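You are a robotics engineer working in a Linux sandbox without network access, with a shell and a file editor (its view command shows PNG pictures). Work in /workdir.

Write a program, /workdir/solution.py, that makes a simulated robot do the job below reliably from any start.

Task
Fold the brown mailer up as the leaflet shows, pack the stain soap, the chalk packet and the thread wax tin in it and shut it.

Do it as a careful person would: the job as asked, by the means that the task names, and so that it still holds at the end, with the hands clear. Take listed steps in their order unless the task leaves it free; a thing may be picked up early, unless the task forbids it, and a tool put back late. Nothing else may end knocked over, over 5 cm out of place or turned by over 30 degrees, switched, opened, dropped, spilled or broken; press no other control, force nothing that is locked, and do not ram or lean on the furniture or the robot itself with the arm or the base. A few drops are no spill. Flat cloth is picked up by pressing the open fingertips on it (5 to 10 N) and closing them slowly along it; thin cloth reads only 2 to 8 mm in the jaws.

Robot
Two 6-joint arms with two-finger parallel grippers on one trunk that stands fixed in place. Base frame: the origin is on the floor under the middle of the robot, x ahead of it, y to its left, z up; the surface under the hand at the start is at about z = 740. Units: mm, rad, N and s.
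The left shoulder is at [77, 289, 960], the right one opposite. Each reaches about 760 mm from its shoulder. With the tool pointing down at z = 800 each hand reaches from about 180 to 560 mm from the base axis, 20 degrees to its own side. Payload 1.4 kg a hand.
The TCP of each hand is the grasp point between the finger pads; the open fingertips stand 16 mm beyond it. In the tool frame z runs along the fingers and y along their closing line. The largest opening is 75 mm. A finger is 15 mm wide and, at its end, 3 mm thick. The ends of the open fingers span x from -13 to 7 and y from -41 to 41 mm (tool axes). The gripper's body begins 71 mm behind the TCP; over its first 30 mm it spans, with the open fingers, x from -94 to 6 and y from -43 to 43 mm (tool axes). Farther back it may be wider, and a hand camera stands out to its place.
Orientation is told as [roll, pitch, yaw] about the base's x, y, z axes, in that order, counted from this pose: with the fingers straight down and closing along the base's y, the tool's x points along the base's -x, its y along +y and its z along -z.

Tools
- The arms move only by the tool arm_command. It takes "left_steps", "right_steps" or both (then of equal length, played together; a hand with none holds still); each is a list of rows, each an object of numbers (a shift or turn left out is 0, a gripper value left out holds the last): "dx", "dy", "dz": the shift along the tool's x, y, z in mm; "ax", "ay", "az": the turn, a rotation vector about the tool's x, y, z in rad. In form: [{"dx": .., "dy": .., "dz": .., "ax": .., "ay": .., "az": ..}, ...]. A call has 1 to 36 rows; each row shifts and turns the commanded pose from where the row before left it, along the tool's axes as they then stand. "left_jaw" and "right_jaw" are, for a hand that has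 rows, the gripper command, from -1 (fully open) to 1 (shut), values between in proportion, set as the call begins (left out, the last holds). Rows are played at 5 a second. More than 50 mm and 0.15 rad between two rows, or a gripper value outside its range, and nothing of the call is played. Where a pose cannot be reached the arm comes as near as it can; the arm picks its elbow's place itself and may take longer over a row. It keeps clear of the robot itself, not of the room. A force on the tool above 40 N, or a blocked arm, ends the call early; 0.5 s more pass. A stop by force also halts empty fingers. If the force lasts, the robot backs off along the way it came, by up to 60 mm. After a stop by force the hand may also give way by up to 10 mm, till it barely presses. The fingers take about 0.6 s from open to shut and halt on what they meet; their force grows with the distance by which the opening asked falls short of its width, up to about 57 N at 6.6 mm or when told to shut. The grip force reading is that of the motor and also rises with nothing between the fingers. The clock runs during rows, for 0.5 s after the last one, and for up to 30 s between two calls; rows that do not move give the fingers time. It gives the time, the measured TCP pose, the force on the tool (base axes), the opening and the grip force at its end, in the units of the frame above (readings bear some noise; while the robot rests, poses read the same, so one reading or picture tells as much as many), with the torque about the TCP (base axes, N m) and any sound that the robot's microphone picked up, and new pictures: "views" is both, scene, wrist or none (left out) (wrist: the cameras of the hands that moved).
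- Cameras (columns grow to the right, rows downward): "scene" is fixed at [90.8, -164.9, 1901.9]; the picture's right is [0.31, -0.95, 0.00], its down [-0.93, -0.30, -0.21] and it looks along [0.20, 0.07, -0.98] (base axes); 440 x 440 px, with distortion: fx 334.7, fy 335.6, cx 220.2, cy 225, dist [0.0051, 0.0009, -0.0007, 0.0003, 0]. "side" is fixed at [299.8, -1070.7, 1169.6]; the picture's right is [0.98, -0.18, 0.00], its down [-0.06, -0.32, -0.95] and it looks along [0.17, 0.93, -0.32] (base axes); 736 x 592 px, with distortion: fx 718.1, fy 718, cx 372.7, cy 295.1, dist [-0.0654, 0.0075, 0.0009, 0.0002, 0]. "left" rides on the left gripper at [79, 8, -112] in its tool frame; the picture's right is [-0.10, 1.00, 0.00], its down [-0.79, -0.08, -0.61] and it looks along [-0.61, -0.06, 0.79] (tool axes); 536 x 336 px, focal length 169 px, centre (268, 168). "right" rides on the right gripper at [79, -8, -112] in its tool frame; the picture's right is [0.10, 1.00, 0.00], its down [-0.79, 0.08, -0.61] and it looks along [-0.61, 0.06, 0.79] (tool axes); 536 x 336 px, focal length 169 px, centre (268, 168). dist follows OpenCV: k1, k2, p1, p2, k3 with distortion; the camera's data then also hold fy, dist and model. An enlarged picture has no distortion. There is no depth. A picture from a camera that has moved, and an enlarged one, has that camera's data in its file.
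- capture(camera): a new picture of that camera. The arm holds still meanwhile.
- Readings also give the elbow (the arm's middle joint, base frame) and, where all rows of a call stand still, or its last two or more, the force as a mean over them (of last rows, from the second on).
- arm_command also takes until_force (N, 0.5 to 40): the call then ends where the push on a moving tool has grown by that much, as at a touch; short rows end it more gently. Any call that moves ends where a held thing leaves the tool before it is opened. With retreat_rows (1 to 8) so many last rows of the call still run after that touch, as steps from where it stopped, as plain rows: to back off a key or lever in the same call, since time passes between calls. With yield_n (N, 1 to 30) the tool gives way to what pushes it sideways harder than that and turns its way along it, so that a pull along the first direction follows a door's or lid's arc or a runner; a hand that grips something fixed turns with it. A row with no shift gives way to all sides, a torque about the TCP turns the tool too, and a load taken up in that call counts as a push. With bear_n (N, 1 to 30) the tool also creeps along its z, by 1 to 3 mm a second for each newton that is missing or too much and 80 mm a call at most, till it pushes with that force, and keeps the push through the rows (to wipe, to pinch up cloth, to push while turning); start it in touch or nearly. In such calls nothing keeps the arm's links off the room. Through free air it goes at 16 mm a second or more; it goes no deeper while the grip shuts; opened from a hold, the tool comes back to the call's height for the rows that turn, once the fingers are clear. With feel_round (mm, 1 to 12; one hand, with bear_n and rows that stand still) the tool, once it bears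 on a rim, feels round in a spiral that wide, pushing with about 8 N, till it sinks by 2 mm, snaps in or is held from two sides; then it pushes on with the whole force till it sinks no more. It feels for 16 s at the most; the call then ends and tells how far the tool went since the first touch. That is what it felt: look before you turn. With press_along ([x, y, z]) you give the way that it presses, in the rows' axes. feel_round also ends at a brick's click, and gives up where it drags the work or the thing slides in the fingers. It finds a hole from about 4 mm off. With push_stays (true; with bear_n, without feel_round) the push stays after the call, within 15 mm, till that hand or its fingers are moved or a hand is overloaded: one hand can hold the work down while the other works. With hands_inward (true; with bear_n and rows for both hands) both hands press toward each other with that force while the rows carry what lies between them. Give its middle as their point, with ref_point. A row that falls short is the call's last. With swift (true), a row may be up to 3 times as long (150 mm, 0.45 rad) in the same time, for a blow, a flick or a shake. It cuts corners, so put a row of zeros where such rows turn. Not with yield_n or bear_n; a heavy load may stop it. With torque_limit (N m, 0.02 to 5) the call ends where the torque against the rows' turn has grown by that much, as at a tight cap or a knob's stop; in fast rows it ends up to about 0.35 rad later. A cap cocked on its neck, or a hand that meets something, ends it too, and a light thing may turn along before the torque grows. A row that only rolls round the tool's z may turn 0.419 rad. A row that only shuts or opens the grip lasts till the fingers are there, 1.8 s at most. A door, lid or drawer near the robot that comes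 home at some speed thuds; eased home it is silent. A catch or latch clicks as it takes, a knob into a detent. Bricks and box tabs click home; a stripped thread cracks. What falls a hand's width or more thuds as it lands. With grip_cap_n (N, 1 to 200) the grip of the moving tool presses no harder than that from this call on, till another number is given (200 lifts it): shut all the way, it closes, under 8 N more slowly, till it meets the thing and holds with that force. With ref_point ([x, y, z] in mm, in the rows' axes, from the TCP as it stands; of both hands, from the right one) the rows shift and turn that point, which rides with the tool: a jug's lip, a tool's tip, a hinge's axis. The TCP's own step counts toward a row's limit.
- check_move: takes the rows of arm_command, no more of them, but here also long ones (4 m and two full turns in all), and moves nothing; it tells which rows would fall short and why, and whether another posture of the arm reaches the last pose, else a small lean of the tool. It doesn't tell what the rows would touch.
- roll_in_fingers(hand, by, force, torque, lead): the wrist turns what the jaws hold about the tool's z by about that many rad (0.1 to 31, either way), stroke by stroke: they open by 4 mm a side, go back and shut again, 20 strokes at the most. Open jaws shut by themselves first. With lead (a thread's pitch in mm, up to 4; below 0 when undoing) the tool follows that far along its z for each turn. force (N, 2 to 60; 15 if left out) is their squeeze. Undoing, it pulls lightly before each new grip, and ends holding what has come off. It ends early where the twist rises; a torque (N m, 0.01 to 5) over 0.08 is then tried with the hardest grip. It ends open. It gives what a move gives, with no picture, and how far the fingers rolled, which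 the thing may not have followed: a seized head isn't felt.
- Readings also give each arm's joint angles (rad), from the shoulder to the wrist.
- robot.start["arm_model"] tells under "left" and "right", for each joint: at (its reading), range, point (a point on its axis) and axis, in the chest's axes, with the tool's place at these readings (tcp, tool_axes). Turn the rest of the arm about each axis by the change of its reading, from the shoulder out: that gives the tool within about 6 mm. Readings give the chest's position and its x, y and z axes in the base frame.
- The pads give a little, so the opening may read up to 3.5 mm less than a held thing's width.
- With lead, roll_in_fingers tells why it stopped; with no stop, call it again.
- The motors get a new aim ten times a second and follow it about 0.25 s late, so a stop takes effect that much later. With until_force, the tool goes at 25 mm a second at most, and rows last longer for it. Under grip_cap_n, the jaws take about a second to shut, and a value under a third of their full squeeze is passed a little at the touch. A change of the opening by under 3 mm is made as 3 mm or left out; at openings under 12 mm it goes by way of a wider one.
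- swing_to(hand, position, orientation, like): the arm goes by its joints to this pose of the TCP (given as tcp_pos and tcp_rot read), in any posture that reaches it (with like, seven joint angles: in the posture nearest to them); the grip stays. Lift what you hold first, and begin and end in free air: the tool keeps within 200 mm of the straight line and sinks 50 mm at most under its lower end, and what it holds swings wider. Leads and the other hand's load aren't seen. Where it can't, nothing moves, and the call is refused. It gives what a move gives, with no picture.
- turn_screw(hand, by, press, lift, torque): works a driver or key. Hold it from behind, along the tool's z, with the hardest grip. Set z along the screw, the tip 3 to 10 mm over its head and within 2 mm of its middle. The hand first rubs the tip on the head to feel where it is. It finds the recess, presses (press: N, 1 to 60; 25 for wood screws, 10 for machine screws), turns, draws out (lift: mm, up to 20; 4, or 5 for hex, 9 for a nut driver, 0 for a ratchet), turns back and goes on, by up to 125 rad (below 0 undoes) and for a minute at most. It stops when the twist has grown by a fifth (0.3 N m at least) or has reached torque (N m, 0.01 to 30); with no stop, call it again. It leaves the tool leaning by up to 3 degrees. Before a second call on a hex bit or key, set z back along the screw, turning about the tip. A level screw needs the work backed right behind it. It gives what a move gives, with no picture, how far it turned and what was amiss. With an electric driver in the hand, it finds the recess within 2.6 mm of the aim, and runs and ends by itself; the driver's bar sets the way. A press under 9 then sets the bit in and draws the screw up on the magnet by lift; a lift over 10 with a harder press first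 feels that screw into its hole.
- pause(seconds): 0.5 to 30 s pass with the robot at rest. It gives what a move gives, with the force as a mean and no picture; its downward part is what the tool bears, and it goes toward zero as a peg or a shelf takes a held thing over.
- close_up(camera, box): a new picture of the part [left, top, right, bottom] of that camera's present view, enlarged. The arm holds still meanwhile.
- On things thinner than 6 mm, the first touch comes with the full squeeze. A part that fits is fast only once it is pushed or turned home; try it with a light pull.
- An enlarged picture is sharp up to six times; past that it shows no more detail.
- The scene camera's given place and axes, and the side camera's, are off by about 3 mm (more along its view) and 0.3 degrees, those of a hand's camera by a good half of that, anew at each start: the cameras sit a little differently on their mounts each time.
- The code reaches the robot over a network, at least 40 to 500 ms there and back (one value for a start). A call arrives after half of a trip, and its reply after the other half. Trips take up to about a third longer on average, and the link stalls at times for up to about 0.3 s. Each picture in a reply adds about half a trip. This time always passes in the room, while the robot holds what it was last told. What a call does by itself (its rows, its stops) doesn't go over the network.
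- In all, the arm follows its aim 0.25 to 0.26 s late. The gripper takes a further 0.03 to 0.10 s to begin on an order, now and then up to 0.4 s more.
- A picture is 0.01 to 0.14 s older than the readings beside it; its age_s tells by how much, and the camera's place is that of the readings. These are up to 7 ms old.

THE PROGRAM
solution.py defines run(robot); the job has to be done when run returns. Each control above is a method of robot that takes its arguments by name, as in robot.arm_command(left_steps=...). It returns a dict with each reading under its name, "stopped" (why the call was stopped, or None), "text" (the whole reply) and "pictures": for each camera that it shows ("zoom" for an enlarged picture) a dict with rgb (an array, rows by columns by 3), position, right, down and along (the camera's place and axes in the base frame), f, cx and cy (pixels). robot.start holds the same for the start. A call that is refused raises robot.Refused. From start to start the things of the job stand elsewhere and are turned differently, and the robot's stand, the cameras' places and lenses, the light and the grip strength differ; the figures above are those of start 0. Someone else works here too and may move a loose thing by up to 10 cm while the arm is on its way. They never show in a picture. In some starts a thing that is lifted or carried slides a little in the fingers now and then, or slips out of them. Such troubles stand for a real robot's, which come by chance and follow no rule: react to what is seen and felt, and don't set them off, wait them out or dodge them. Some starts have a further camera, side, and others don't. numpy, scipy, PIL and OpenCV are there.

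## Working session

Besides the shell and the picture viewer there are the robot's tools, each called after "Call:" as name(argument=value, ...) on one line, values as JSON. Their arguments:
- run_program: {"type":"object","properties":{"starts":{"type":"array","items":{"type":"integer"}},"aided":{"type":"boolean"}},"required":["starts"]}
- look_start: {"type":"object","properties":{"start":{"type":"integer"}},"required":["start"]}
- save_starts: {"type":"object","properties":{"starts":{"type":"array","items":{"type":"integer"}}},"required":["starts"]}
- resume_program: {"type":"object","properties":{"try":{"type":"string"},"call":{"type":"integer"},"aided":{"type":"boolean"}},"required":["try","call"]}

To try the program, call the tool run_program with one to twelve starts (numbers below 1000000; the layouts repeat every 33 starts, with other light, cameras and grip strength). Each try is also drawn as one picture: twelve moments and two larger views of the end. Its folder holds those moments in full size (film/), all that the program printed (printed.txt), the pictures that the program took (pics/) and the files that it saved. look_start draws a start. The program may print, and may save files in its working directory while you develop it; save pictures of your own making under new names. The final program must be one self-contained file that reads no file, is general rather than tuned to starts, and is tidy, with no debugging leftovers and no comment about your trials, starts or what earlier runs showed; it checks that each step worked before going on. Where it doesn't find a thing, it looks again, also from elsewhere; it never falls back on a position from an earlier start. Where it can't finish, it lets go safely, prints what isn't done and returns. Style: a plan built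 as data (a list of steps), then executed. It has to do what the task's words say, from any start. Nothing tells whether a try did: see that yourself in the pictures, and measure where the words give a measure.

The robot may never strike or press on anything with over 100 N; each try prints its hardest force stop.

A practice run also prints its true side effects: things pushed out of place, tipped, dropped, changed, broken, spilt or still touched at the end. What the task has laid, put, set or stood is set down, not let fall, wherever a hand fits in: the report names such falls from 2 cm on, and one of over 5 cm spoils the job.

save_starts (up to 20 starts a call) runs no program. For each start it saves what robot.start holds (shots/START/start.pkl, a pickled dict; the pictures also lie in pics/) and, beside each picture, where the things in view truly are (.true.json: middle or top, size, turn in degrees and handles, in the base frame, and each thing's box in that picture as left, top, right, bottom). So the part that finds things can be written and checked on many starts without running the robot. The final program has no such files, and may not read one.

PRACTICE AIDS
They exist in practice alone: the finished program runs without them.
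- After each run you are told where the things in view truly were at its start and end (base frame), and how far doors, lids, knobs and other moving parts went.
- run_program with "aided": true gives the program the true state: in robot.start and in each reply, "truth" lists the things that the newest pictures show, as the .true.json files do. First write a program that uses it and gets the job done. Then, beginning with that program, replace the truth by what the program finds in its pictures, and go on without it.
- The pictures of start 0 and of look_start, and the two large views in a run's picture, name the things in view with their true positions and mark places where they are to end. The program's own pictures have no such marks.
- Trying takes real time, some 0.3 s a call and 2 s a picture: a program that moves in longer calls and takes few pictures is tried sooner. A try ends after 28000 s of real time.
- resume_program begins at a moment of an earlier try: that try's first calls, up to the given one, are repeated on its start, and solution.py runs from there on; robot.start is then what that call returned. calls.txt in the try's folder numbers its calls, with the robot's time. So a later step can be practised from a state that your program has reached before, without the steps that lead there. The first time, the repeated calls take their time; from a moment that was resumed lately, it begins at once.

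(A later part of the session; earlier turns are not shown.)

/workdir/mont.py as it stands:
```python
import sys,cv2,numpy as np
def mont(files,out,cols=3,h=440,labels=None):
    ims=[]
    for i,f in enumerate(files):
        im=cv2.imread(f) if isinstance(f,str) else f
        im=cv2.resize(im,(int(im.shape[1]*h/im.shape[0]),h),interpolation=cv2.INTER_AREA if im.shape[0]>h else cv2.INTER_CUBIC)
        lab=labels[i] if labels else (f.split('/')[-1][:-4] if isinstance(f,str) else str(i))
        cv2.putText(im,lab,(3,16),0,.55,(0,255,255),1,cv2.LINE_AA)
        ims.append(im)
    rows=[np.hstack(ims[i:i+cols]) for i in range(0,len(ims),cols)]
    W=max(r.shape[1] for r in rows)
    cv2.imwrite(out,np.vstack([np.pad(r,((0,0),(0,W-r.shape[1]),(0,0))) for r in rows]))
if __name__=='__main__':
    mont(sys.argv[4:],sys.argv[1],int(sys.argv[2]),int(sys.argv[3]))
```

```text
truly, at the end (base frame, mm): brown mailer middle [386.0, 2.0, 741.0], turned -87.0 degrees; stain soap middle [384.0, 60.0, 752.0], turned 2.0 degrees; brown mailer inside top [390.0, 2.0, 743.0], turned -87.0 degrees; chalk packet middle [371.0, 2.0, 751.0], turned -177.0 degrees; thread wax tin middle [421.0, -50.0, 751.0], turned 60.0 degrees; brown mailer left wall top middle [381.0, 102.0, 811.0], turned to 90.3 degrees (shut 90.0, open 0.0); brown mailer right wall top middle [392.0, -98.0, 811.0], turned to 89.5 degrees (shut 90.0, open 0.0); brown mailer left front ear middle [347.0, 100.0, 775.0], turned to 89.5 degrees (shut 90.0, open 0.0); brown mailer right front ear middle [357.0, -100.0, 775.0], turned to 89.5 degrees (shut 90.0, open 0.0); brown mailer left outer wall middle [381.0, 105.0, 776.0], turned to 89.6 degrees (shut 90.0, open 0.0); brown mailer left lid wing middle [382.0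, 93.0, 782.0], turned to 92.6 degrees (shut 90.0, open 0.0); brown mailer left inner wall middle [381.0, 98.0, 776.0], turned to 89.1 degrees (shut 90.0, open 0.0); brown mailer right outer wall middle [392.0, -101.0, 776.0], turned to 89.6 degrees (shut 90.0, open 0.0); brown mailer right lid wing middle [392.0, -90.0, 782.0], turned to 90.1 degrees (shut 90.0, open 0.0); brown mailer right inner wall middle [391.0, -94.0, 777.0], turned to 89.9 degrees (shut 90.0, open 0.0); brown mailer left back ear middle [414.0, 104.0, 774.0], turned to 89.6 degrees (shut 90.0, open 0.0)
truly, parts that move: brown mailer right front ear turns from 90 (shut) to 0 (open) degrees: -0 at the start, -17.8 to 150.5 on the way, 89.5 at the end; brown mailer front wall turns from 90 (shut) to 0 (open) degrees: 0 at the start, -2.4 to 142.9 on the way, 89.3 at the end; brown mailer right outer wall turns from 90 (shut) to 0 (open) degrees: 0 at the start, -0.1 to 90.6 on the way, 89.6 at the end; brown mailer right wall top turns from 90 (shut) to 0 (open) degrees: 0 at the start, -0.5 to 98.3 on the way, 89.5 at the end; brown mailer right inner wall turns from 90 (shut) to 0 (open) degrees: 0 at the start, 0 to 111.4 on the way, 89.9 at the end; brown mailer right back ear turns from 90 (shut) to 0 (open) degrees: 0 at the start, -22.3 to 158.6 on the way, 89.6 at the end; brown mailer back wall turns from 90 (shut) to 0 (open) degrees: -0 at the start, -0.1 to 145.7 on the way, 91 at the end; brown mailer left front ear turns from 90 (shut) to 0 (open) degrees: -0 at the start, -17.8 to 154 on the way, 89.5 at the end
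Trouble at 'fold the left ears in': the left front ear stands at 74 degrees.
Trouble at 'pack the thread wax tin': the thread wax tin is not between the fingers.
The mailer is folded, packed and shut.

start 197: the program ran to its end; ended at 1305 s after 702 calls; force stops 0; side effects: none; picture: runs/145_start197/film.png
truly, at the start (base frame, mm): brown mailer middle [405.0, -53.0, 741.0], turned -170.0 degrees; stain soap middle [358.0, 343.0, 749.0], turned -96.0 degrees; brown mailer inside top [406.0, -57.0, 743.0], turned -170.0 degrees; chalk packet middle [477.0, 166.0, 748.0], turned -170.0 degrees; thread wax tin middle [448.0, -468.0, 748.0], turned -102.0 degrees; brown mailer front wall middle [389.0, 42.0, 741.0], turned to 0.0 degrees (shut 90.0, open 0.0); brown mailer right front ear middle [263.0, 18.0, 741.0], turned to -0.0 degrees (shut 90.0, open 0.0); brown mailer right wall top middle [232.0, -84.0, 741.0], turned to -0.0 degrees (shut 90.0, open 0.0); brown mailer right outer wall middle [270.0, -77.0, 741.0], turned to -0.0 degrees (shut 90.0, open 0.0); brown mailer right inner wall middle [196.0, -90.0, 741.0], turned to -0.0 degrees (shut 90.0, open 0.0); brown mailer right back ear middle [297.0, -168.0, 741.0], turned to 0.0 degrees (shut 90.0, open 0.0); brown mailer left front ear middle [514.0, 63.0, 741.0], turned to -0.0 degrees (shut 90.0, open 0.0); brown mailer right lid wing middle [323.0, -261.0, 741.0], turned to 0.0 degrees (shut 90.0, open 0.0); brown mailer back wall middle [422.0, -147.0, 741.0], turned to -0.0 degrees (shut 90.0, open 0.0); brown mailer lid middle [439.0, -240.0, 741.0], turned to -0.0 degrees (shut 90.0, open 0.0); brown mailer left outer wall middle [541.0, -28.0, 741.0], turned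 to 0.0 degrees (shut 90.0, open 0.0)
truly, at the end (base frame, mm): brown mailer middle [370.0, -2.0, 741.0], turned -93.0 degrees; stain soap middle [373.0, 56.0, 752.0], turned 175.0 degrees; brown mailer inside top [374.0, -2.0, 743.0], turned -93.0 degrees; chalk packet middle [352.0, 0.0, 751.0], turned 177.0 degrees; thread wax tin middle [396.0, -59.0, 751.0], turned -83.0 degrees; brown mailer left wall top middle [375.0, 98.0, 811.0], turned to 89.7 degrees (shut 90.0, open 0.0); brown mailer right wall top middle [365.0, -102.0, 811.0], turned to 86.5 degrees (shut 90.0, open 0.0); brown mailer left front ear middle [341.0, 100.0, 775.0], turned to 89.5 degrees (shut 90.0, open 0.0); brown mailer left outer wall middle [375.0, 101.0, 776.0], turned to 89.6 degrees (shut 90.0, open 0.0); brown mailer right front ear middle [331.0, -100.0, 775.0], turned to 89.5 degrees (shut 90.0, open 0.0); brown mailer left lid wing middle [376.0, 89.0, 782.0], turned to 90.6 degrees (shut 90.0, open 0.0); brown mailer left inner wall middle [375.0, 94.0, 777.0], turned to 89.7 degrees (shut 90.0, open 0.0); brown mailer right outer wall middle [365.0, -106.0, 776.0], turned to 89.6 degrees (shut 90.0, open 0.0); brown mailer right lid wing middle [367.0, -94.0, 782.0], turned to 90.6 degrees (shut 90.0, open 0.0); brown mailer right inner wall middle [366.0, -98.0, 777.0], turned to 92.9 degrees (shut 90.0, open 0.0); brown mailer left back ear middle [409.0, 96.0, 774.0], turned to 89.6 degrees (shut 90.0, open 0.0)
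truly, parts that move: brown mailer front wall turns from 90 (shut) to 0 (open) degrees: 0 at the start, 0 to 142.1 on the way, 89.5 at the end; brown mailer right front ear turns from 90 (shut) to 0 (open) degrees: -0 at the start, -14.8 to 138.4 on the way, 89.5 at the end; brown mailer right wall top turns from 90 (shut) to 0 (open) degrees: -0 at the start, -0.5 to 88.3 on the way, 86.5 at the end; brown mailer right outer wall turns from 90 (shut) to 0 (open) degrees: -0 at the start, -0.1 to 90.4 on the way, 89.6 at the end; brown mailer right inner wall turns from 90 (shut) to 0 (open) degrees: -0 at the start, -0.1 to 112.7 on the way, 92.9 at the end; brown mailer right back ear turns from 90 (shut) to 0 (open) degrees: 0 at the start, -21.6 to 161.7 on the way, 89.6 at the end; brown mailer left front ear turns from 90 (shut) to 0 (open) degrees: -0 at the start, -14.8 to 150 on the way, 89.5 at the end; brown mailer right lid wing turns from 90 (shut) to 0 (open) degrees: 0 at the start, 0 to 168.6 on the way, 90.6 at the end
The mailer is folded, packed and shut.
```

```bash
cd /workdir; P=runs/145_start149/pics; ls $P/*.png | tail -48 | xargs -n1 basename | tr '\n' ' '; echo; tail -n +640 runs/145_start149/calls.txt | awk '{printf "%s:%s ", $1, substr($4,1,3)}'; grep -n "def place_square" -B60 -A25 src/70_fold.py | sed -n 1,10p >/dev/null; grep -n "^def " src/70_fold.py
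```

```text
612_zoom.png 613_zoom.png 614_zoom.png 615_zoom.png 616_zoom.png 617_zoom.png 655_zoom.png 656_zoom.png 657_zoom.png 695_zoom.png 696_zoom.png 697_zoom.png 714_zoom.png 715_zoom.png 716_zoom.png 765_zoom.png 766_zoom.png 767_zoom.png 768_zoom.png 769_zoom.png 770_zoom.png 804_zoom.png 805_zoom.png 806_zoom.png 807_zoom.png 808_zoom.png 809_zoom.png 842_zoom.png 843_zoom.png 844_zoom.png 845_zoom.png 847_zoom.png 848_zoom.png 881_zoom.png 882_zoom.png 883_zoom.png 884_zoom.png 885_zoom.png 886_zoom.png 905_zoom.png 906_zoom.png 907_zoom.png 908_zoom.png 909_zoom.png 910_zoom.png 928_zoom.png 929_zoom.png 930_zoom.png 
640:swi 641:swi 642:clo 643:clo 644:clo 645:arm 646:swi 647:arm 648:arm 649:arm 650:arm 651:arm 652:arm 653:arm 654:arm 655:arm 656:arm 657:arm 658:swi 659:swi 660:clo 661:clo 662:clo 663:arm 664:arm 665:arm 666:arm 667:arm 668:arm 669:arm 670:arm 671:arm 672:arm 673:arm 674:arm 675:arm 676:arm 677:arm 678:arm 679:arm 680:arm 681:arm 682:arm 683:arm 684:arm 685:arm 686:arm 687:arm 688:arm 689:arm 690:arm 691:arm 692:arm 693:arm 694:arm 695:arm 696:arm 697:arm 698:arm 699:arm 700:arm 701:arm 702:arm 703:arm 704:arm 705:arm 706:arm 707:arm 708:swi 709:swi 710:clo 711:clo 712:clo 713:clo 714:clo 715:clo 716:arm 717:arm 718:arm 719:arm 720:arm 721:arm 722:arm 723:arm 724:arm 725:arm 726:arm 727:arm 728:arm 729:arm 730:arm 731:arm 732:arm 733:arm 734:arm 735:arm 736:arm 737:arm 738:arm 739:arm 740:arm 741:arm 742:arm 743:arm 744:arm 745:arm 746:swi 747:swi 748:clo 749:clo 750:clo 751:clo 752:clo 753:clo 754:arm 755:arm 756:arm 757:arm 758:arm 759:arm 760:arm 761:arm 762:arm 763:arm 764:arm 765:arm 766:arm 767:arm 768:arm 769:arm 770:arm 771:arm 772:arm 773:arm 774:arm 775:arm 776:arm 777:arm 778:arm 779:arm 780:arm 781:arm 782:arm 783:arm 784:swi 785:swi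 786:clo 787:clo 788:clo 789:clo 790:clo 791:clo 792:arm 793:arm 794:arm 795:arm 796:arm 797:arm 798:arm 799:arm 800:arm 801:arm 802:arm 803:arm 804:arm 805:arm 806:arm 807:arm 808:arm 809:arm 810:arm 811:arm 812:arm 813:arm 814:arm 815:arm 816:arm 817:arm 818:arm 819:arm 820:arm 821:arm 822:swi 823:swi 824:clo 825:clo 826:clo 827:clo 828:clo 829:clo 830:arm 831:arm 832:arm 833:arm 834:arm 835:arm 836:arm 837:arm 838:arm 839:arm 840:arm 841:arm 842:arm 843:arm 844:arm 845:swi 846:swi 847:clo 848:clo 849:clo 850:clo 851:clo 852:clo 853:arm 854:arm 855:arm 856:arm 857:arm 858:arm 859:arm 860:arm 861:arm 862:arm 863:arm 864:arm 865:arm 866:arm 867:arm 868:swi 869:swi 870:clo 871:clo 872:clo 5:def crease_back(work):
35:def crease_front(work):
57:def fold_front(work):
76:def fold_back(work):
100:def shift_mailer(work, goal):
130:def place_askew(work):
138:def place_square(work):
149:def fold_ear(work, hand, wall):
168:def fold_ears(work, hand):
186:def stand_back_wall(work, hand):
201:def curl_flap(work, hand):
234:def roll_side(work, hand):
310:def hold_lid(work, hand, lid):
328:def fold_wing(work, hand):
358:def fold_tuck(work, hand):
384:def shut_lid(work, hand):
```

View /workdir/runs/145_start149/film.png

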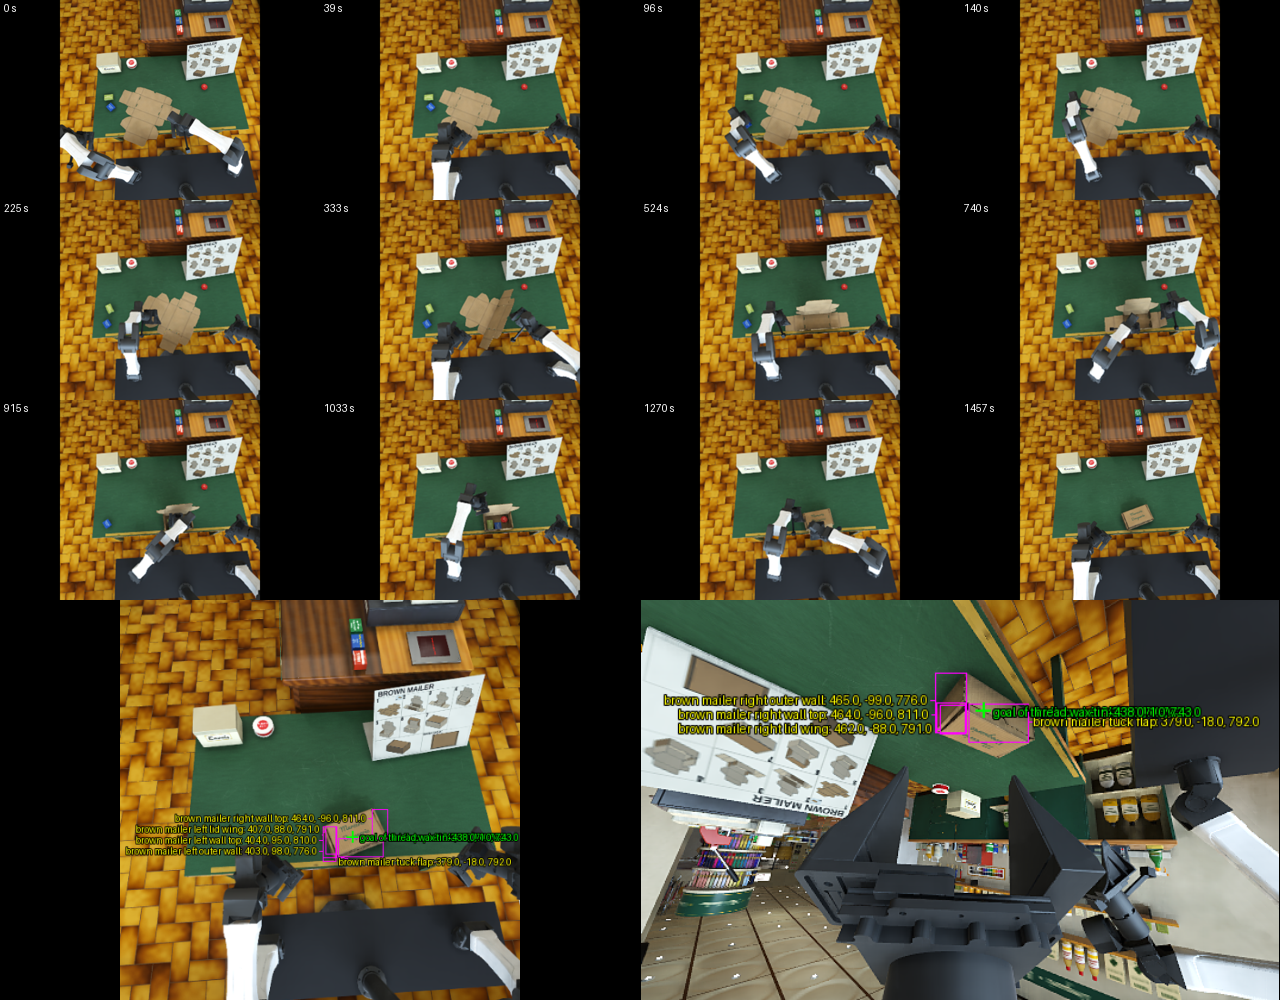

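```bash
cd /workdir && ls runs | tail -15 && cat src/70_fold.py
```

```text
143_start63
143_start64
144_start58
145_start111
145_start112
145_start113
145_start114
145_start115
145_start139
145_start141
145_start143
145_start149
145_start151
145_start197
145_start32


# ---- folding. A crease keeps about six tenths of the angle that it is bent to, so each is bent well beyond its aim.

def crease_back(work):
    """Hold the back wall down and tip the floor up. On this long lever a fingertip's friction is enough to start it."""
    body, hand, x, finger, first = work.body, "right", 42, vec(0, -28, 0), work.shape["back"]

    def steep(floor):
        return pointing(0, 7 - floor / 4, -X)

    def edge(floor, across, inward, off=0):
        angles = {"floor": floor, "front": min(floor / 3, 5)}
        return work.against("front", (x, -131 - off, 0), angles, steep(floor), finger, across, inward)

    def face(floor, across=0, inward=0, depth=24):
        lean, = along(floor, [(20, 30), (100, 55)])
        bend = np.radians(min(floor + lean - 85, 0))
        spot = (x, depth * np.cos(bend) - 130.5, depth * np.sin(bend))
        return work.against("front", spot, {"floor": floor, "front": min(floor / 3, 6)}, pointing(0, lean, -X), finger, across, inward)

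    work.hold("left", (-20, 88), pointing(25, -38, -X), 15)
    body.travel({hand: [face(first, depth=-20).shifted(70 * Z)]}, jaws={hand: 56})
    if first < 6 and work.catch(hand, (x, -130.5), Y, steep(0), finger):
        body.move({hand: [edge(0, -4, 7), edge(1, 0, 7), edge(4, 0.7, 7), edge(12, 1.4, 6.5), edge(30, 1.6, 6)]}, 8)
        body.move({hand: [edge(30, 0, 1), edge(15, 0, 0, 5), edge(3, 0, 0, 15)]}, 12)
    body.move({hand: [face(first - 2, depth=depth).shifted(3.5 * Z) for depth in (-20, 0, 24)] + [face(first + 7, 0.5, 2)]}, 6)
    body.move({hand: [face(a, 1.6, 0.5) for a in spaced(first + 10, 108, 7)]}, 7)
    body.robot.pause(seconds=15)
    body.move({hand: [face(a) for a in range(102, 41, -6)] + [face(42, depth=-30).shifted(20 * Z)]})
    work.shape.update(floor=58, back=58)
    work.withdraw("left")


def crease_front(work):
    """Pinch the front wall in the air and turn it upright, so that the table bends the floor towards it."""
    if work.shape["floor"] + work.shape["front"] < 35:
        crease_back(work)
        work.look()
    body, hand, floor, first = work.body, "right", work.shape["floor"], work.shape["front"]

    def pinch(floor, front, back=0, force=0):
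        r = turn(X, 90 - floor - front) @ pointing(32, 0, -X)
        return work.tip(work.panel("front", {"floor": floor, "front": front})((48, -104, 1.5)) - back * r[:, 2], r, force=-force * Z)

    body.travel({hand: [pinch(floor, first, 80)]}, jaws={hand: 60})
    body.follow(hand, [pinch(floor, first, back) for back in (45, 15, 0)], 15)
    work.pinch(hand, "front wall")
    body.move({hand: [pinch(floor * (1 - t), first + (85 - first) * t, force=7 * t) for t in spaced(0, 1, 0.1)]
               + [pinch(0, 104, force=7)]}, 10)
    body.robot.pause(seconds=5)
    body.move({hand: [pinch(0, 60, force=2)]}, 10)
    work.shape.update(floor=0, front=58)
    work.withdraw(hand, 70, 50)


def fold_front(work):
    """Bend the raised front wall far over."""
    body, hand, finger, first = work.body, "right", vec(0, -20, 0), work.shape["front"]

    def face(angle, across=0, inward=0, off=0):
        r = pointing(-8, np.interp(angle, (45, 85), (40, 25)), -X)
        return work.against("front", (42, -116, -off), {"front": angle}, r, finger, across, inward)

    start = face(first, off=14)
    work.hold("left", (-12, 16), pointing(14, -25, -X), 18)
    body.travel({hand: [start.shifted(-70 * start.pose.r[:, 2])]}, jaws={hand: 40})
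    body.follow(hand, [start, face(first, off=4)] + [face(a, min(4.3, (a - first) / 8), 1.5) for a in spaced(first + 8, 148, 10)], 8)
    body.robot.pause(seconds=15)
    body.move({hand: [face(a) for a in range(140, 59, -10)]}, 10)
    work.shape["front"] = 83
    for h in (hand, "left"):
        work.withdraw(h)


def fold_back(work):
    """Bend the raised back wall far over. The fingertips begin on the lid and slide down to the wall, so as not to bend the lid."""
    body, hand, first, lid = work.body, "left", work.shape["back"], work.shape["lid"]

    def face(back, across=0, inward=0, off=2, height=36):
        r = pointing(*along(back + lid, [(60, 46, -56), (150, 24, -22)]), -X)
        angles = {"back": back, "lid": lid + max(height, 0) * across / 18}
        return work.against("lid" if height > 0 else "back", (20, 130 + height, -off), angles, r, across=across, inward=inward)

    work.hold("right", (218, 0), pointing(0, 40, -Y), 15)
    body.travel({hand: [work.tip((-160, 320, 190), pointing(40, -20, -X)), work.tip((-10, 250, 110), pointing(50, -48, -X))]},
                jaws={hand: 0})
    body.move({hand: [face(first - 10, off=25, height=45), face(first - 5, off=8)]}, 30)
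    body.move({hand: [face(a, np.interp(a - first, (0, 40), (0.5, 2.7)), 1) for a in spaced(first, 110, 10)]}, 10)
    body.follow(hand, [face(a, across, 1.5, height=height) for a, across, height in
                       ((118, 2.8, 24), (127, 3.2, 12), (135, 3.8, 2), (142, 4.4, -4), (147, 5, -5))])
    body.robot.pause(seconds=15)
    body.move({hand: [face(a, height=np.interp(a, (100, 150), (36, -5))) for a in range(140, 69, -10)]
               + [face(70, off=30, height=40), work.tip((-30, 230, 140), pointing(45, -38, -X))]}, 20)
    work.shape["back"] = 85
    body.travel({hand: [work.tip((-200, 260, 200), pointing(25, -5, -X))]})
    work.withdraw("right")


def shift_mailer(work, goal):
    """Take the mailer by its front wall and slide it to a place, unless it stands there."""
    if close_to(work.box, goal, 25, 8):
        return
    body, path, first = work.body, slide_path(work.box, goal, wrap(goal.yaw - work.box.yaw)), work.shape["front"]
    for front, lean, hand in product((np.clip(87, first, first + 15), first, first + 18), (12, 25, 38, 0, -15), HANDS):
        s = side(hand)
        spot = work.panel("front", {"front": (first + front) / 2})((45 * s, -100, 1.5))
        grip = Pose(spot, turn(X, 90 - front) @ pointing(lean, 0, -X))
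        over = grip * Pose(-90 * Z)
        gate = natural(hand, work.box((205 * s, -20, 215)))
        way_in = [gate] * int(work.where(hand)[1] > -40) + [work.box * over]
        way_out = goal * Pose((170 * s, -85, 150), grip.r)
        if min(map(work.arms[hand].slack, way_in + [box * grip for box in path[::3]] + [goal * over, way_out])) > 5:
            break
    else:
        raise Failed("the mailer's front wall is out of reach")
    work.park(ASIDE, [other(hand)])
    body.travel({hand: map(Waypoint, way_in)}, jaws={hand: 50})
    body.follow(hand, [Waypoint(work.box * grip * Pose(-back * Z)) for back in (45, 15, 0)], 15)
    work.pinch(hand, "front wall", rest=5, grip_cap_n=25)
    body.move({hand: [Waypoint(box * grip, -2 * Z) for box in path]}, 12)
    work.box = goal
    work.withdraw(hand, 70, 44)
    body.move({hand: [Waypoint(way_out)]})
    work.look()
    if not close_to(work.box, goal, 22, 6):
        raise Failed("the mailer has not come to its place")


def place_askew(work):
    goal = raising_place(work.table)
    if work.shape["front"] > RAISED[0]:
        shift_mailer(work, goal)
    elif work.shape["floor"] < FLAT[1] and not close_to(work.box, goal, 25, 8):
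        slide_blank(work)


def place_square(work):
    if not work.latched or work.shape["lid"] < 20:
        shift_mailer(work, working_place(work.table))


EAR_IN = (79, 104)
# an ear's angle, and the hand's lean and camera for it
EAR_HANDS = {"back": [(-6, -48, -2, -80), (35, -48, 15, -105), (80, -46, 32, -130), (145, -45, 40, -150)],
             "front": [(-6, -28, 24, -160), (35, -30, 22, -165), (80, -35, 12, -160), (145, -42, 2, -168)]}


def fold_ear(work, hand, wall):
    """Sweep an ear in, pushing low down so that its wall is not tipped."""
    body, s, name = work.body, side(hand), f"{hand} {wall} ear"
    spot = (144 * s, 75.5) if wall == "back" else (147 * s, -75.5)

    def face(angle, across=0, off=6):
        return work.against(name, (*spot, -off), {name: angle}, leaning(hand, *along(angle, EAR_HANDS[wall])), across=across)

    first = work.shape[name]
    start = face(first, off=20)
    body.move({hand: [start.shifted(work.box.r @ (50 * s, 0, 25))]}, 40, jaws={hand: 0})
    body.follow(hand, [start, face(first, off=13), face(first, 0.3)]
                + [face(a, np.interp(a, (40, 110), (1.2, 1.6))) for a in spaced(first + 12, 150, 10.5)])
    body.robot.pause(seconds=6)
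    end = face(75, off=22)
    body.move({hand: [face(a) for a in range(150, 79, -10)] + [end, end.shifted(-50 * end.pose.r[:, 2])]}, 15)
    work.shape[name] = 89


def fold_ears(work, hand):
    s, holder = side(hand), other(hand)
    gates = {"back": work.tip((260 * s, -20, 120), leaning(hand, -40, 0)),
             "front": work.tip((200 * s, -90, 120), leaning(hand, -25, 22, -150))}
    walls = [wall for wall in gates if work.shape[f"{hand} {wall} ear"] < EAR_IN[0]]
    if not walls:
        return
    if holder in work.latched:
        work.pinch_front(holder, 19)
    else:
        work.hold(holder, (-155 * s, -10), leaning(hand, 31, 7, -60))
    for wall in walls:
        work.body.travel({hand: [gates[wall]]}, jaws={hand: 0})
        fold_ear(work, hand, wall)
    work.body.travel({hand: [work.tip((260 * s, -20, 140), leaning(hand, -31, 7, -120))]})
    work.withdraw(holder, opening=44 * (holder in work.latched))


def stand_back_wall(work, hand):
    """Stand the back wall upright by pressing one of its ears down. Returns the way out again."""
    body, s, slant, first = work.body, side(hand), leaning(hand, -22, 28, -170), work.shape["back"]

    def ear(back, force=0, above=0):
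        return work.tip(work.panel(f"{hand} back ear", {"back": back})((141 * s, 121 + above, 1.5)), slant, force=-force * Z)

    gate = work.tip((190 * s, -20, 130), slant)
    body.travel({hand: [gate, ear(first, above=35)]}, jaws={hand: 0})
    body.follow(hand, [ear(first, above=20), ear(first, above=10)])
    body.move({hand: [ear(first)] + [ear(92, force) for force in range(1, 15)]}, 1.5, rest=1)
    work.shape["back"] = 87
    return {hand: [ear(90), ear(90, above=25), gate]}


def curl_flap(work, hand):
    """Lift a side flap by its edge, get the fingertips under it and raise it till it arches over the ears."""
    body, s = work.body, side(hand)
    finger, steep, low = vec(0, -20 * s, 0), leaning(hand, -10, 3), leaning(hand, -38, 5)

    def flap(outer, curl):
        return {f"{hand} outer": outer, f"{hand} top": curl / 2, f"{hand} inner": curl / 2}

    def edge(outer, curl, across, inward, off=0):
        return work.against(f"{hand} inner", (s * (246 + off), -8, 0), flap(outer, curl), steep, finger, across, inward)

    def face(outer, curl, opening):
        x, y, *lean = along(outer + curl, [(30, 234, -10, -38, 7), (60, 229, -10, -36, 15), (130, 222, 12, -42, 42)])
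        return work.against(f"{hand} inner", (x * s, y, outer / 10 - 12), flap(outer, curl), leaning(hand, *lean),
                            (0, s * opening / 2, 0), 1.4)

    body.travel({hand: [work.tip((270 * s, -8, 70), steep, finger)]}, jaws={hand: 40})
    if work.panel(f"{hand} inner")((246 * s, 0, 0))[2] < 15 and work.catch(hand, (246 * s, -8), -s * X, steep, finger):
        body.move({hand: [edge(0, 0, -4, 8), edge(0, 0, -1, 8)]})
        body.move({hand: [edge(*row) for row in ((1, 2, 0.5, 7), (3, 6, 1, 7), (6, 12, 1.3, 6.5), (9, 22, 1.5, 6),
                                                 (11, 35, 1.5, 5.5), (12, 50, 1.5, 5))]}, 4)
        body.move({hand: [edge(12, 50, 0, 1.5), edge(7, 36, 0, 0.5, 3), edge(3, 22, 0, 0, 10), edge(0, 15, 0, 0, 25)]}, 10)
    body.move({hand: [work.tip((275 * s, -10, 17), low)]}, 15, jaws={hand: 0})
    body.follow(hand, [work.tip((255 * s, -10, 9), low), work.tip((238 * s, -10, 9), low, force=-s * X)])
    for row in ((8, 22, 0), (18, 28, 0), (30, 33, 15), (45, 36, 32), (60, 38, 48), (75, 40, 60)):
        body.follow(hand, [face(*row)], jaws={hand: row[2]})


# the inner fingertip's place, the opening, the hand's lean and its push while it rolls a flap down
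ROLL = [(77, 108, 60, -48, 1), (66, 105, 60, -43, 2), (59, 98, 60, -34, 3), (55, 88, 59, -27, 4), (54, 74, 57, -21, 4.5),
        (57, 59, 52, -16, 4.5), (63, 46, 45, -10, 3.5), (64, 34, 44, -4, 2), (66, 27, 41, -2, 2)]


def roll_side(work, hand):
    """Curl a side flap over the ears, squeeze it shut low down and press its tabs home with the palm.

    The tabs go home only while the back wall stands between about 85 and 91 degrees. Till one side is latched, the other
    hand therefore takes that wall slowly through this range while the palm presses.
    """
    body, s, arm, helper = work.body, side(hand), work.arms[hand], other(hand)

    def astride(x, z, opening, lean=0, force=0):
        return work.tip((s * x, 15, z), leaning(hand, lean, 43), (0, s * opening / 2, 0), -force * Z)

    def palm(force):
        return work.tip((100 * s, -47, 76), leaning(hand, 0, 43), (6, 0, -87), -force * Z)

    def squeeze():
        body.move({hand: [astride(78, 27, 28)]}, jaws={hand: 28}, rest=2)
        body.move({hand: [astride(94, 23, 9)]}, 6, jaws={hand: 0}, rest=5)
        if not 6 < arm.width < 12:
            raise Failed(f"the {hand} side wall does not fold shut")
        body.move({hand: [Waypoint(arm.pose(), -4 * Z)]}, 3, rest=1)

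    def press(opening):
        body.grip(hand, opening, rest=5)
        body.move({hand: [palm(6), palm(19)]}, 6, rest=8)

    def seat_tabs(opening):
        press(opening)
        way_out = None if body.clicks or work.latched else stand_back_wall(work, helper)
        if not body.clicks:
            body.move({hand: [palm(2)]})
            squeeze()
            press(opening)
        body.move({hand: [palm(2)]})
        if way_out:
            body.move(way_out)

    if hand in work.latched:
        return
    raised = work.shape[f"{hand} outer"] > 30
    if not raised:
        fold_ears(work, hand)
    if not work.latched:
        body.move(stand_back_wall(work, helper))
    work.pinch_front(helper, 19)
    if raised:
        body.travel({hand: [astride(220, 150, 60, -45), astride(200, 88, 60, -56)]}, jaws={hand: 60})
        body.follow(hand, [astride(x, z, 60, -56) for x, z in ((178, 86), (156, 87), (136, 91), (116, 97), (96, 103))])
    else:
        curl_flap(work, hand)
    work.shape.update({f"{hand} outer": 50, f"{hand} top": 30, f"{hand} inner": 45})
    body.clicks = 0
    for row in ROLL:
        body.follow(hand, [astride(*row)], jaws={hand: row[2]})
        if np.linalg.norm(arm.pose().p - arm.goal.p) > 24:
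            raise Failed(f"the {hand} side flap has jammed between the fingers")
    body.move({helper: [work.on_front(helper, 87, 9)]})
    try:
        squeeze()
        work.withdraw(helper, 60, 44)
        for opening in (9.6, 10.2, 9.2, 10.6, 9.8):
            seat_tabs(opening)
            if body.clicks:
                break
    finally:
        if body.clicks:
            work.latched.add(hand)
    if hand not in work.latched:
        work.pinch_front(helper, 12)
        for row in ROLL[::-1]:
            body.move({hand: [astride(*row[:4])]}, 10, jaws={hand: row[2]})
        body.move({hand: [astride(150, 130, 60, -45)]}, 10)
        raise Failed(f"the {hand} side wall's tabs have not clicked home")
    body.move({hand: [palm(20)]}, jaws={hand: 14}, rest=12)
    work.withdraw(hand, 80, 44)


def hold_lid(work, hand, lid):
    """Pinch the lid across the tuck's crease, set it at an angle and press the mailer on the table by it."""
    body, s, first = work.body, side(hand), work.shape["lid"]

    def at(angle, back=0, force=0):
        pose = work.panel("lid", {"lid": angle})
        r = turn(X, max(angle, 2)) @ leaning(hand, -42, 0, 0)
        return work.tip(pose((s * (45 + back), 240 + back, 1.5)), r, force=-force * Z)

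    away = at(lid, 70).shifted(work.box.r @ (60 * s, -20, 0))
    body.travel({hand: [away, at(first, 68)]}, jaws={hand: 75})
    body.follow(hand, [at(first, back) for back in (55, 25, 0)], 15)
    body.move({hand: [at(lid)]}, 4, jaws={hand: 0})
    work.pinch(hand, "lid")
    body.move({hand: [at(lid, force=8)]})
    return {hand: [at(lid - 5, 68), away]}


def fold_wing(work, hand):
    """Sweep a wing in with shut fingertips, then pinch it against the lid."""
    body, s, name, lid = work.body, side(hand), f"{hand} wing", 6

    def face(angle, opening=0, force=0, off=2):
        r = pointing(-55 * s, np.interp(angle, (0, 60, 130), (6, 4, -2)), Z)
        finger = (0, -np.sign(r[1, 1]) * opening / 2, 0)
        return work.against(name, (136 * s, 202.6, -off), {name: angle, "lid": lid}, r, finger, force)

    first, gate = work.shape[name], work.tip((230 * s, 0, 170), pointing(-45 * s, 5, Z))
    start = face(first, off=22)
    way_out = hold_lid(work, other(hand), lid)
    body.travel({hand: [gate, start.shifted(work.box.r @ (50 * s, 0, 10))]}, jaws={hand: 0})
    body.follow(hand, [start, face(first, off=10), face(first, 0, 1)] + [face(a, 0, 2.5) for a in spaced(first, 75, 15)[1:]])
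    for opening in (20, 40, 58):
        body.move({hand: [face(75, opening, 2.5)]}, jaws={hand: opening})
    for angle, opening in ((90, 56), (105, 50), (120, 42), (135, 35), (150, 27)):
        body.follow(hand, [face(angle, opening, 2.5 * np.sin(np.radians(angle)))], jaws={hand: opening})
    body.move({hand: [face(166, 12, off=0)]}, jaws={hand: 12}, rest=5)
    for angle, opening in ((150, 30), (130, 44), (105, 58)):
        body.move({hand: [face(angle, opening, off=4)]}, jaws={hand: opening})
    end = face(85, 58, off=10)
    body.move({hand: [end, end.shifted(work.box.r @ (70 * s, -10, 20))]})
    work.shape.update({name: 92, "lid": 2})
    body.travel({hand: [gate]})
    body.move({other(hand): [Waypoint(work.arms[other(hand)].goal)]})
    body.grip(other(hand), 60)
    body.move(way_out)


def fold_tuck(work, hand):
    """Pinch the tuck from above and turn it to a right angle."""
    body, first = work.body, work.shape["lid"]

    def pinch(lid, tuck, height=30, torque=0):
        pose = work.panel("tuck", {"lid": lid, "tuck": tuck})
        way = work.tip(pose((45 * side(hand), 250 + height, 1.5)), pose.r @ turn(X, -90) @ leaning(hand, -15, 0, 0))
        return Waypoint(way.pose, torque=work.box.r @ X * torque)

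    astride = [pinch(first, 30, height).shifted(work.box.r @ (0, 12, 5)) for height in (100, 80, 55, 32)]
    body.travel({hand: astride[:1]})
    body.follow(hand, astride[1:])
    body.move({hand: [pinch(first, 30)]}, jaws={hand: 0})
    work.pinch(hand, "tuck")
    body.move({hand: [pinch(np.interp(t, (30, 100), (first, -20)), t, torque=250) for t in range(40, 101, 10)]})
    body.move({hand: [pinch(np.interp(t, (50, 100), (first, -20)), t) for t in range(100, 49, -10)]})
    body.grip(hand, 40)
    body.move({hand: [pinch(first, 50, 60), pinch(first, 50, 95)]})
    work.shape.update(lid=max(first, -2), tuck=42)


# the lid's and the tuck's angles on the tuck's way inside the front wall
TUCK_IN = [(2, 50), (5, 62), (9, 74), (14, 84), (20, 92), (26, 99),
           (28, 100), (34, 105), (40, 110), (47, 114), (54, 117), (59, 117), (64, 116), (68, 113)]


def shut_lid(work, hand):
    """Bring the lid down by its tuck, steer the tuck inside the front wall with a finger each side of its crease, and press."""
    body, depth = work.body, 39
    work.hold_side(other(hand))
    body.travel({hand: [work.tip((200 * side(hand), -10, 250), leaning(hand, -20, 35, -60))]}, jaws={hand: 70})
    if work.shape["tuck"] < 30:
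        fold_tuck(work, hand)
    first, bent = work.shape["lid"], work.shape["tuck"] + 6

    def push(lid, tuck, force=True, depth=depth, off=1, lean=None):
        pose = work.panel("tuck", {"lid": lid, "tuck": tuck})
        across, bend = force * np.interp(tuck, (50, 100), (0, 240)) / depth, np.radians(tuck)
        down = (force * np.interp(lid - first, (-8, 30), (30, 210)) - across * (depth + 119 * np.cos(bend))) / (119 * np.sin(bend))
        return work.tip(pose((0, 250 + depth, -off)), leaning(hand, -15, lean or 23, 0), (0, 31 * side(hand), 0),
                        pose.r @ (0, max(down, -0.6 * across), across))

    def cage(lid, tuck):
        flap, cover = (work.panel(name, {"lid": lid, "tuck": tuck}) for name in ("tuck", "lid"))
        r = leaning(hand, -12, np.interp(lid, (26, 47, 68), (14, 22, 34)), 0)
        point, normal, closing = flap((0, 250 + depth, 0)), cover.r[:, 2], -side(hand) * r[:, 1]
        opening = (cover((0, 200, 0)) - point) @ normal / (closing @ normal)
        lever = cover.inverse()(point + opening * closing)[1] - 130.6
        force = 200 / depth * (flap.r[:, 2] - normal * 119 * np.cos(np.radians(tuck)) / lever)
        return work.tip(point, r, (0, side(hand) * opening / 2, 0), force), opening

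    def top(lid, opening, lean, force):
        return work.against("lid", (0, 217, 0), {"lid": lid}, leaning(hand, -12, lean, 0), (0, -side(hand) * opening / 2, 0), force)

    if first < 66:
        body.travel({hand: [push(first, bent, False, 80, 16 + first, 38)]}, jaws={hand: 60})
        body.follow(hand, [push(first, bent, False, *row) for row in ((60, 16, 33), (depth, 13, 26), (depth, 5))]
                    + [push(max(lid, first + lid / 8), max(tuck, bent)) for lid, tuck in TUCK_IN[:6]])
        for waypoint, opening in [cage(lid, tuck) for lid, tuck in TUCK_IN[6:] if lid > first + 3]:
            body.follow(hand, [waypoint], jaws={hand: opening})
        for row in ((69, 44, 30, 3.5), (70, 54, 22, 3.5), (71, 66, 20, 4)):
            body.move({hand: [top(*row)]}, jaws={hand: row[1]})
    else:
        body.travel({hand: [top(first, 66, 20, 0).shifted(50 * Z)]}, jaws={hand: 66})
    body.follow(hand, [top(lid, 66, 20, 4.5) for lid in (76, 81, 86, 90)])
    body.move({hand: [top(90, 66, 20, 10)]}, rest=3)
    work.shape.update(lid=90, tuck=90)
    for h in (hand, other(hand)):
        work.withdraw(h, 70)
```

```bash
cd /workdir && cat runs/145_start149/printed.txt; ls runs/145_start149; ls runs/145_start149/pics | tail -60
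```

```text
Trouble at 'fold the tuck and shut the lid': the lid stands at 54 degrees and the tuck stands at 46 degrees.
Trouble at 'fold the tuck and shut the lid': the lid stands at 55 degrees and the tuck stands at 50 degrees.
Trouble at 'fold the tuck and shut the lid': the lid stands at 56 degrees and the tuck stands at 50 degrees.
Trouble at 'fold the tuck and shut the lid': the lid stands at 85 degrees.
Trouble at 'fold the tuck and shut the lid': the lid stands at 85 degrees.
Trouble at 'fold the tuck and shut the lid': the lid stands at 85 degrees.
Not done: fold the tuck and shut the lid
calls.txt
film
film.png
pics
printed.txt
solution.py
768_zoom.json
768_zoom.png
769_zoom.json
769_zoom.png
770_zoom.json
770_zoom.png
804_zoom.json
804_zoom.png
805_zoom.json
805_zoom.png
806_zoom.json
806_zoom.png
807_zoom.json
807_zoom.png
808_zoom.json
808_zoom.png
809_zoom.json
809_zoom.png
842_zoom.json
842_zoom.png
843_zoom.json
843_zoom.png
844_zoom.json
844_zoom.png
845_zoom.json
845_zoom.png
847_zoom.json
847_zoom.png
848_zoom.json
848_zoom.png
881_zoom.json
881_zoom.png
882_zoom.json
882_zoom.png
883_zoom.json
883_zoom.png
884_zoom.json
884_zoom.png
885_zoom.json
885_zoom.png
886_zoom.json
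886_zoom.png
905_zoom.json
905_zoom.png
906_zoom.json
906_zoom.png
907_zoom.json
907_zoom.png
908_zoom.json
908_zoom.png
909_zoom.json
909_zoom.png
910_zoom.json
910_zoom.png
928_zoom.json
928_zoom.png
929_zoom.json
929_zoom.png
930_zoom.json
930_zoom.png
```

```bash
cd /workdir && P=runs/145_start149/pics; python3 mont.py v/a.png 3 400 $P/714_zoom.png $P/715_zoom.png $P/716_zoom.png $P/765_zoom.png $P/766_zoom.png $P/767_zoom.png $P/804_zoom.png $P/805_zoom.png $P/806_zoom.png;  python3 mont.py v/b.png 3 400 $P/842_zoom.png $P/843_zoom.png $P/844_zoom.png $P/881_zoom.png $P/882_zoom.png $P/883_zoom.png $P/928_zoom.png $P/929_zoom.png $P/930_zoom.png; sed -n 700,775p runs/145_start149/calls.txt | cut -c1-200
```

```text
700 1221.3 s arm_command
701 1222.1 s arm_command
702 1222.9 s arm_command
703 1223.7 s arm_command
704 1225.3 s arm_command
705 1227.9 s arm_command
706 1231.0 s arm_command
707 1233.9 s arm_command
708 1234.7 s swing_to
709 1235.5 s swing_to
710 1235.6 s close_up
711 1235.9 s close_up
712 1236.1 s close_up
713 1239.2 s close_up
714 1239.4 s close_up
715 1239.6 s close_up
716 1243.7 s arm_command
717 1245.2 s arm_command
718 1246.2 s arm_command
719 1247.0 s arm_command
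720 1249.8 s arm_command
721 1251.7 s arm_command
722 1254.3 s arm_command
723 1256.3 s arm_command
724 1257.5 s arm_command
725 1258.4 s arm_command
726 1259.2 s arm_command
727 1260.0 s arm_command
728 1260.8 s arm_command
729 1261.7 s arm_command
730 1262.5 s arm_command
731 1263.4 s arm_command
732 1264.4 s arm_command
733 1265.2 s arm_command
734 1266.5 s arm_command
735 1268.0 s arm_command
736 1269.2 s arm_command
737 1270.0 s arm_command
738 1270.8 s arm_command
739 1271.6 s arm_command
740 1272.5 s arm_command
741 1273.3 s arm_command
742 1274.9 s arm_command
743 1277.5 s arm_command
744 1280.5 s arm_command
745 1283.2 s arm_command
746 1284.1 s swing_to
747 1284.9 s swing_to
748 1285.0 s close_up
749 1285.3 s close_up
750 1285.4 s close_up
751 1288.5 s close_up
752 1288.8 s close_up
753 1289.0 s close_up
754 1293.4 s arm_command
755 1294.8 s arm_command
756 1295.9 s arm_command
757 1296.7 s arm_command
758 1299.5 s arm_command
759 1301.4 s arm_command
760 1304.2 s arm_command
761 1306.2 s arm_command
762 1307.4 s arm_command
763 1308.2 s arm_command
764 1309.0 s arm_command
765 1309.8 s arm_command
766 1310.7 s arm_command
767 1311.5 s arm_command
768 1312.3 s arm_command
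769 1313.1 s arm_command
770 1314.1 s arm_command
771 1315.0 s arm_command
772 1316.4 s arm_command
773 1317.4 s arm_command
774 1318.4 s arm_command
775 1319.7 s arm_command
```

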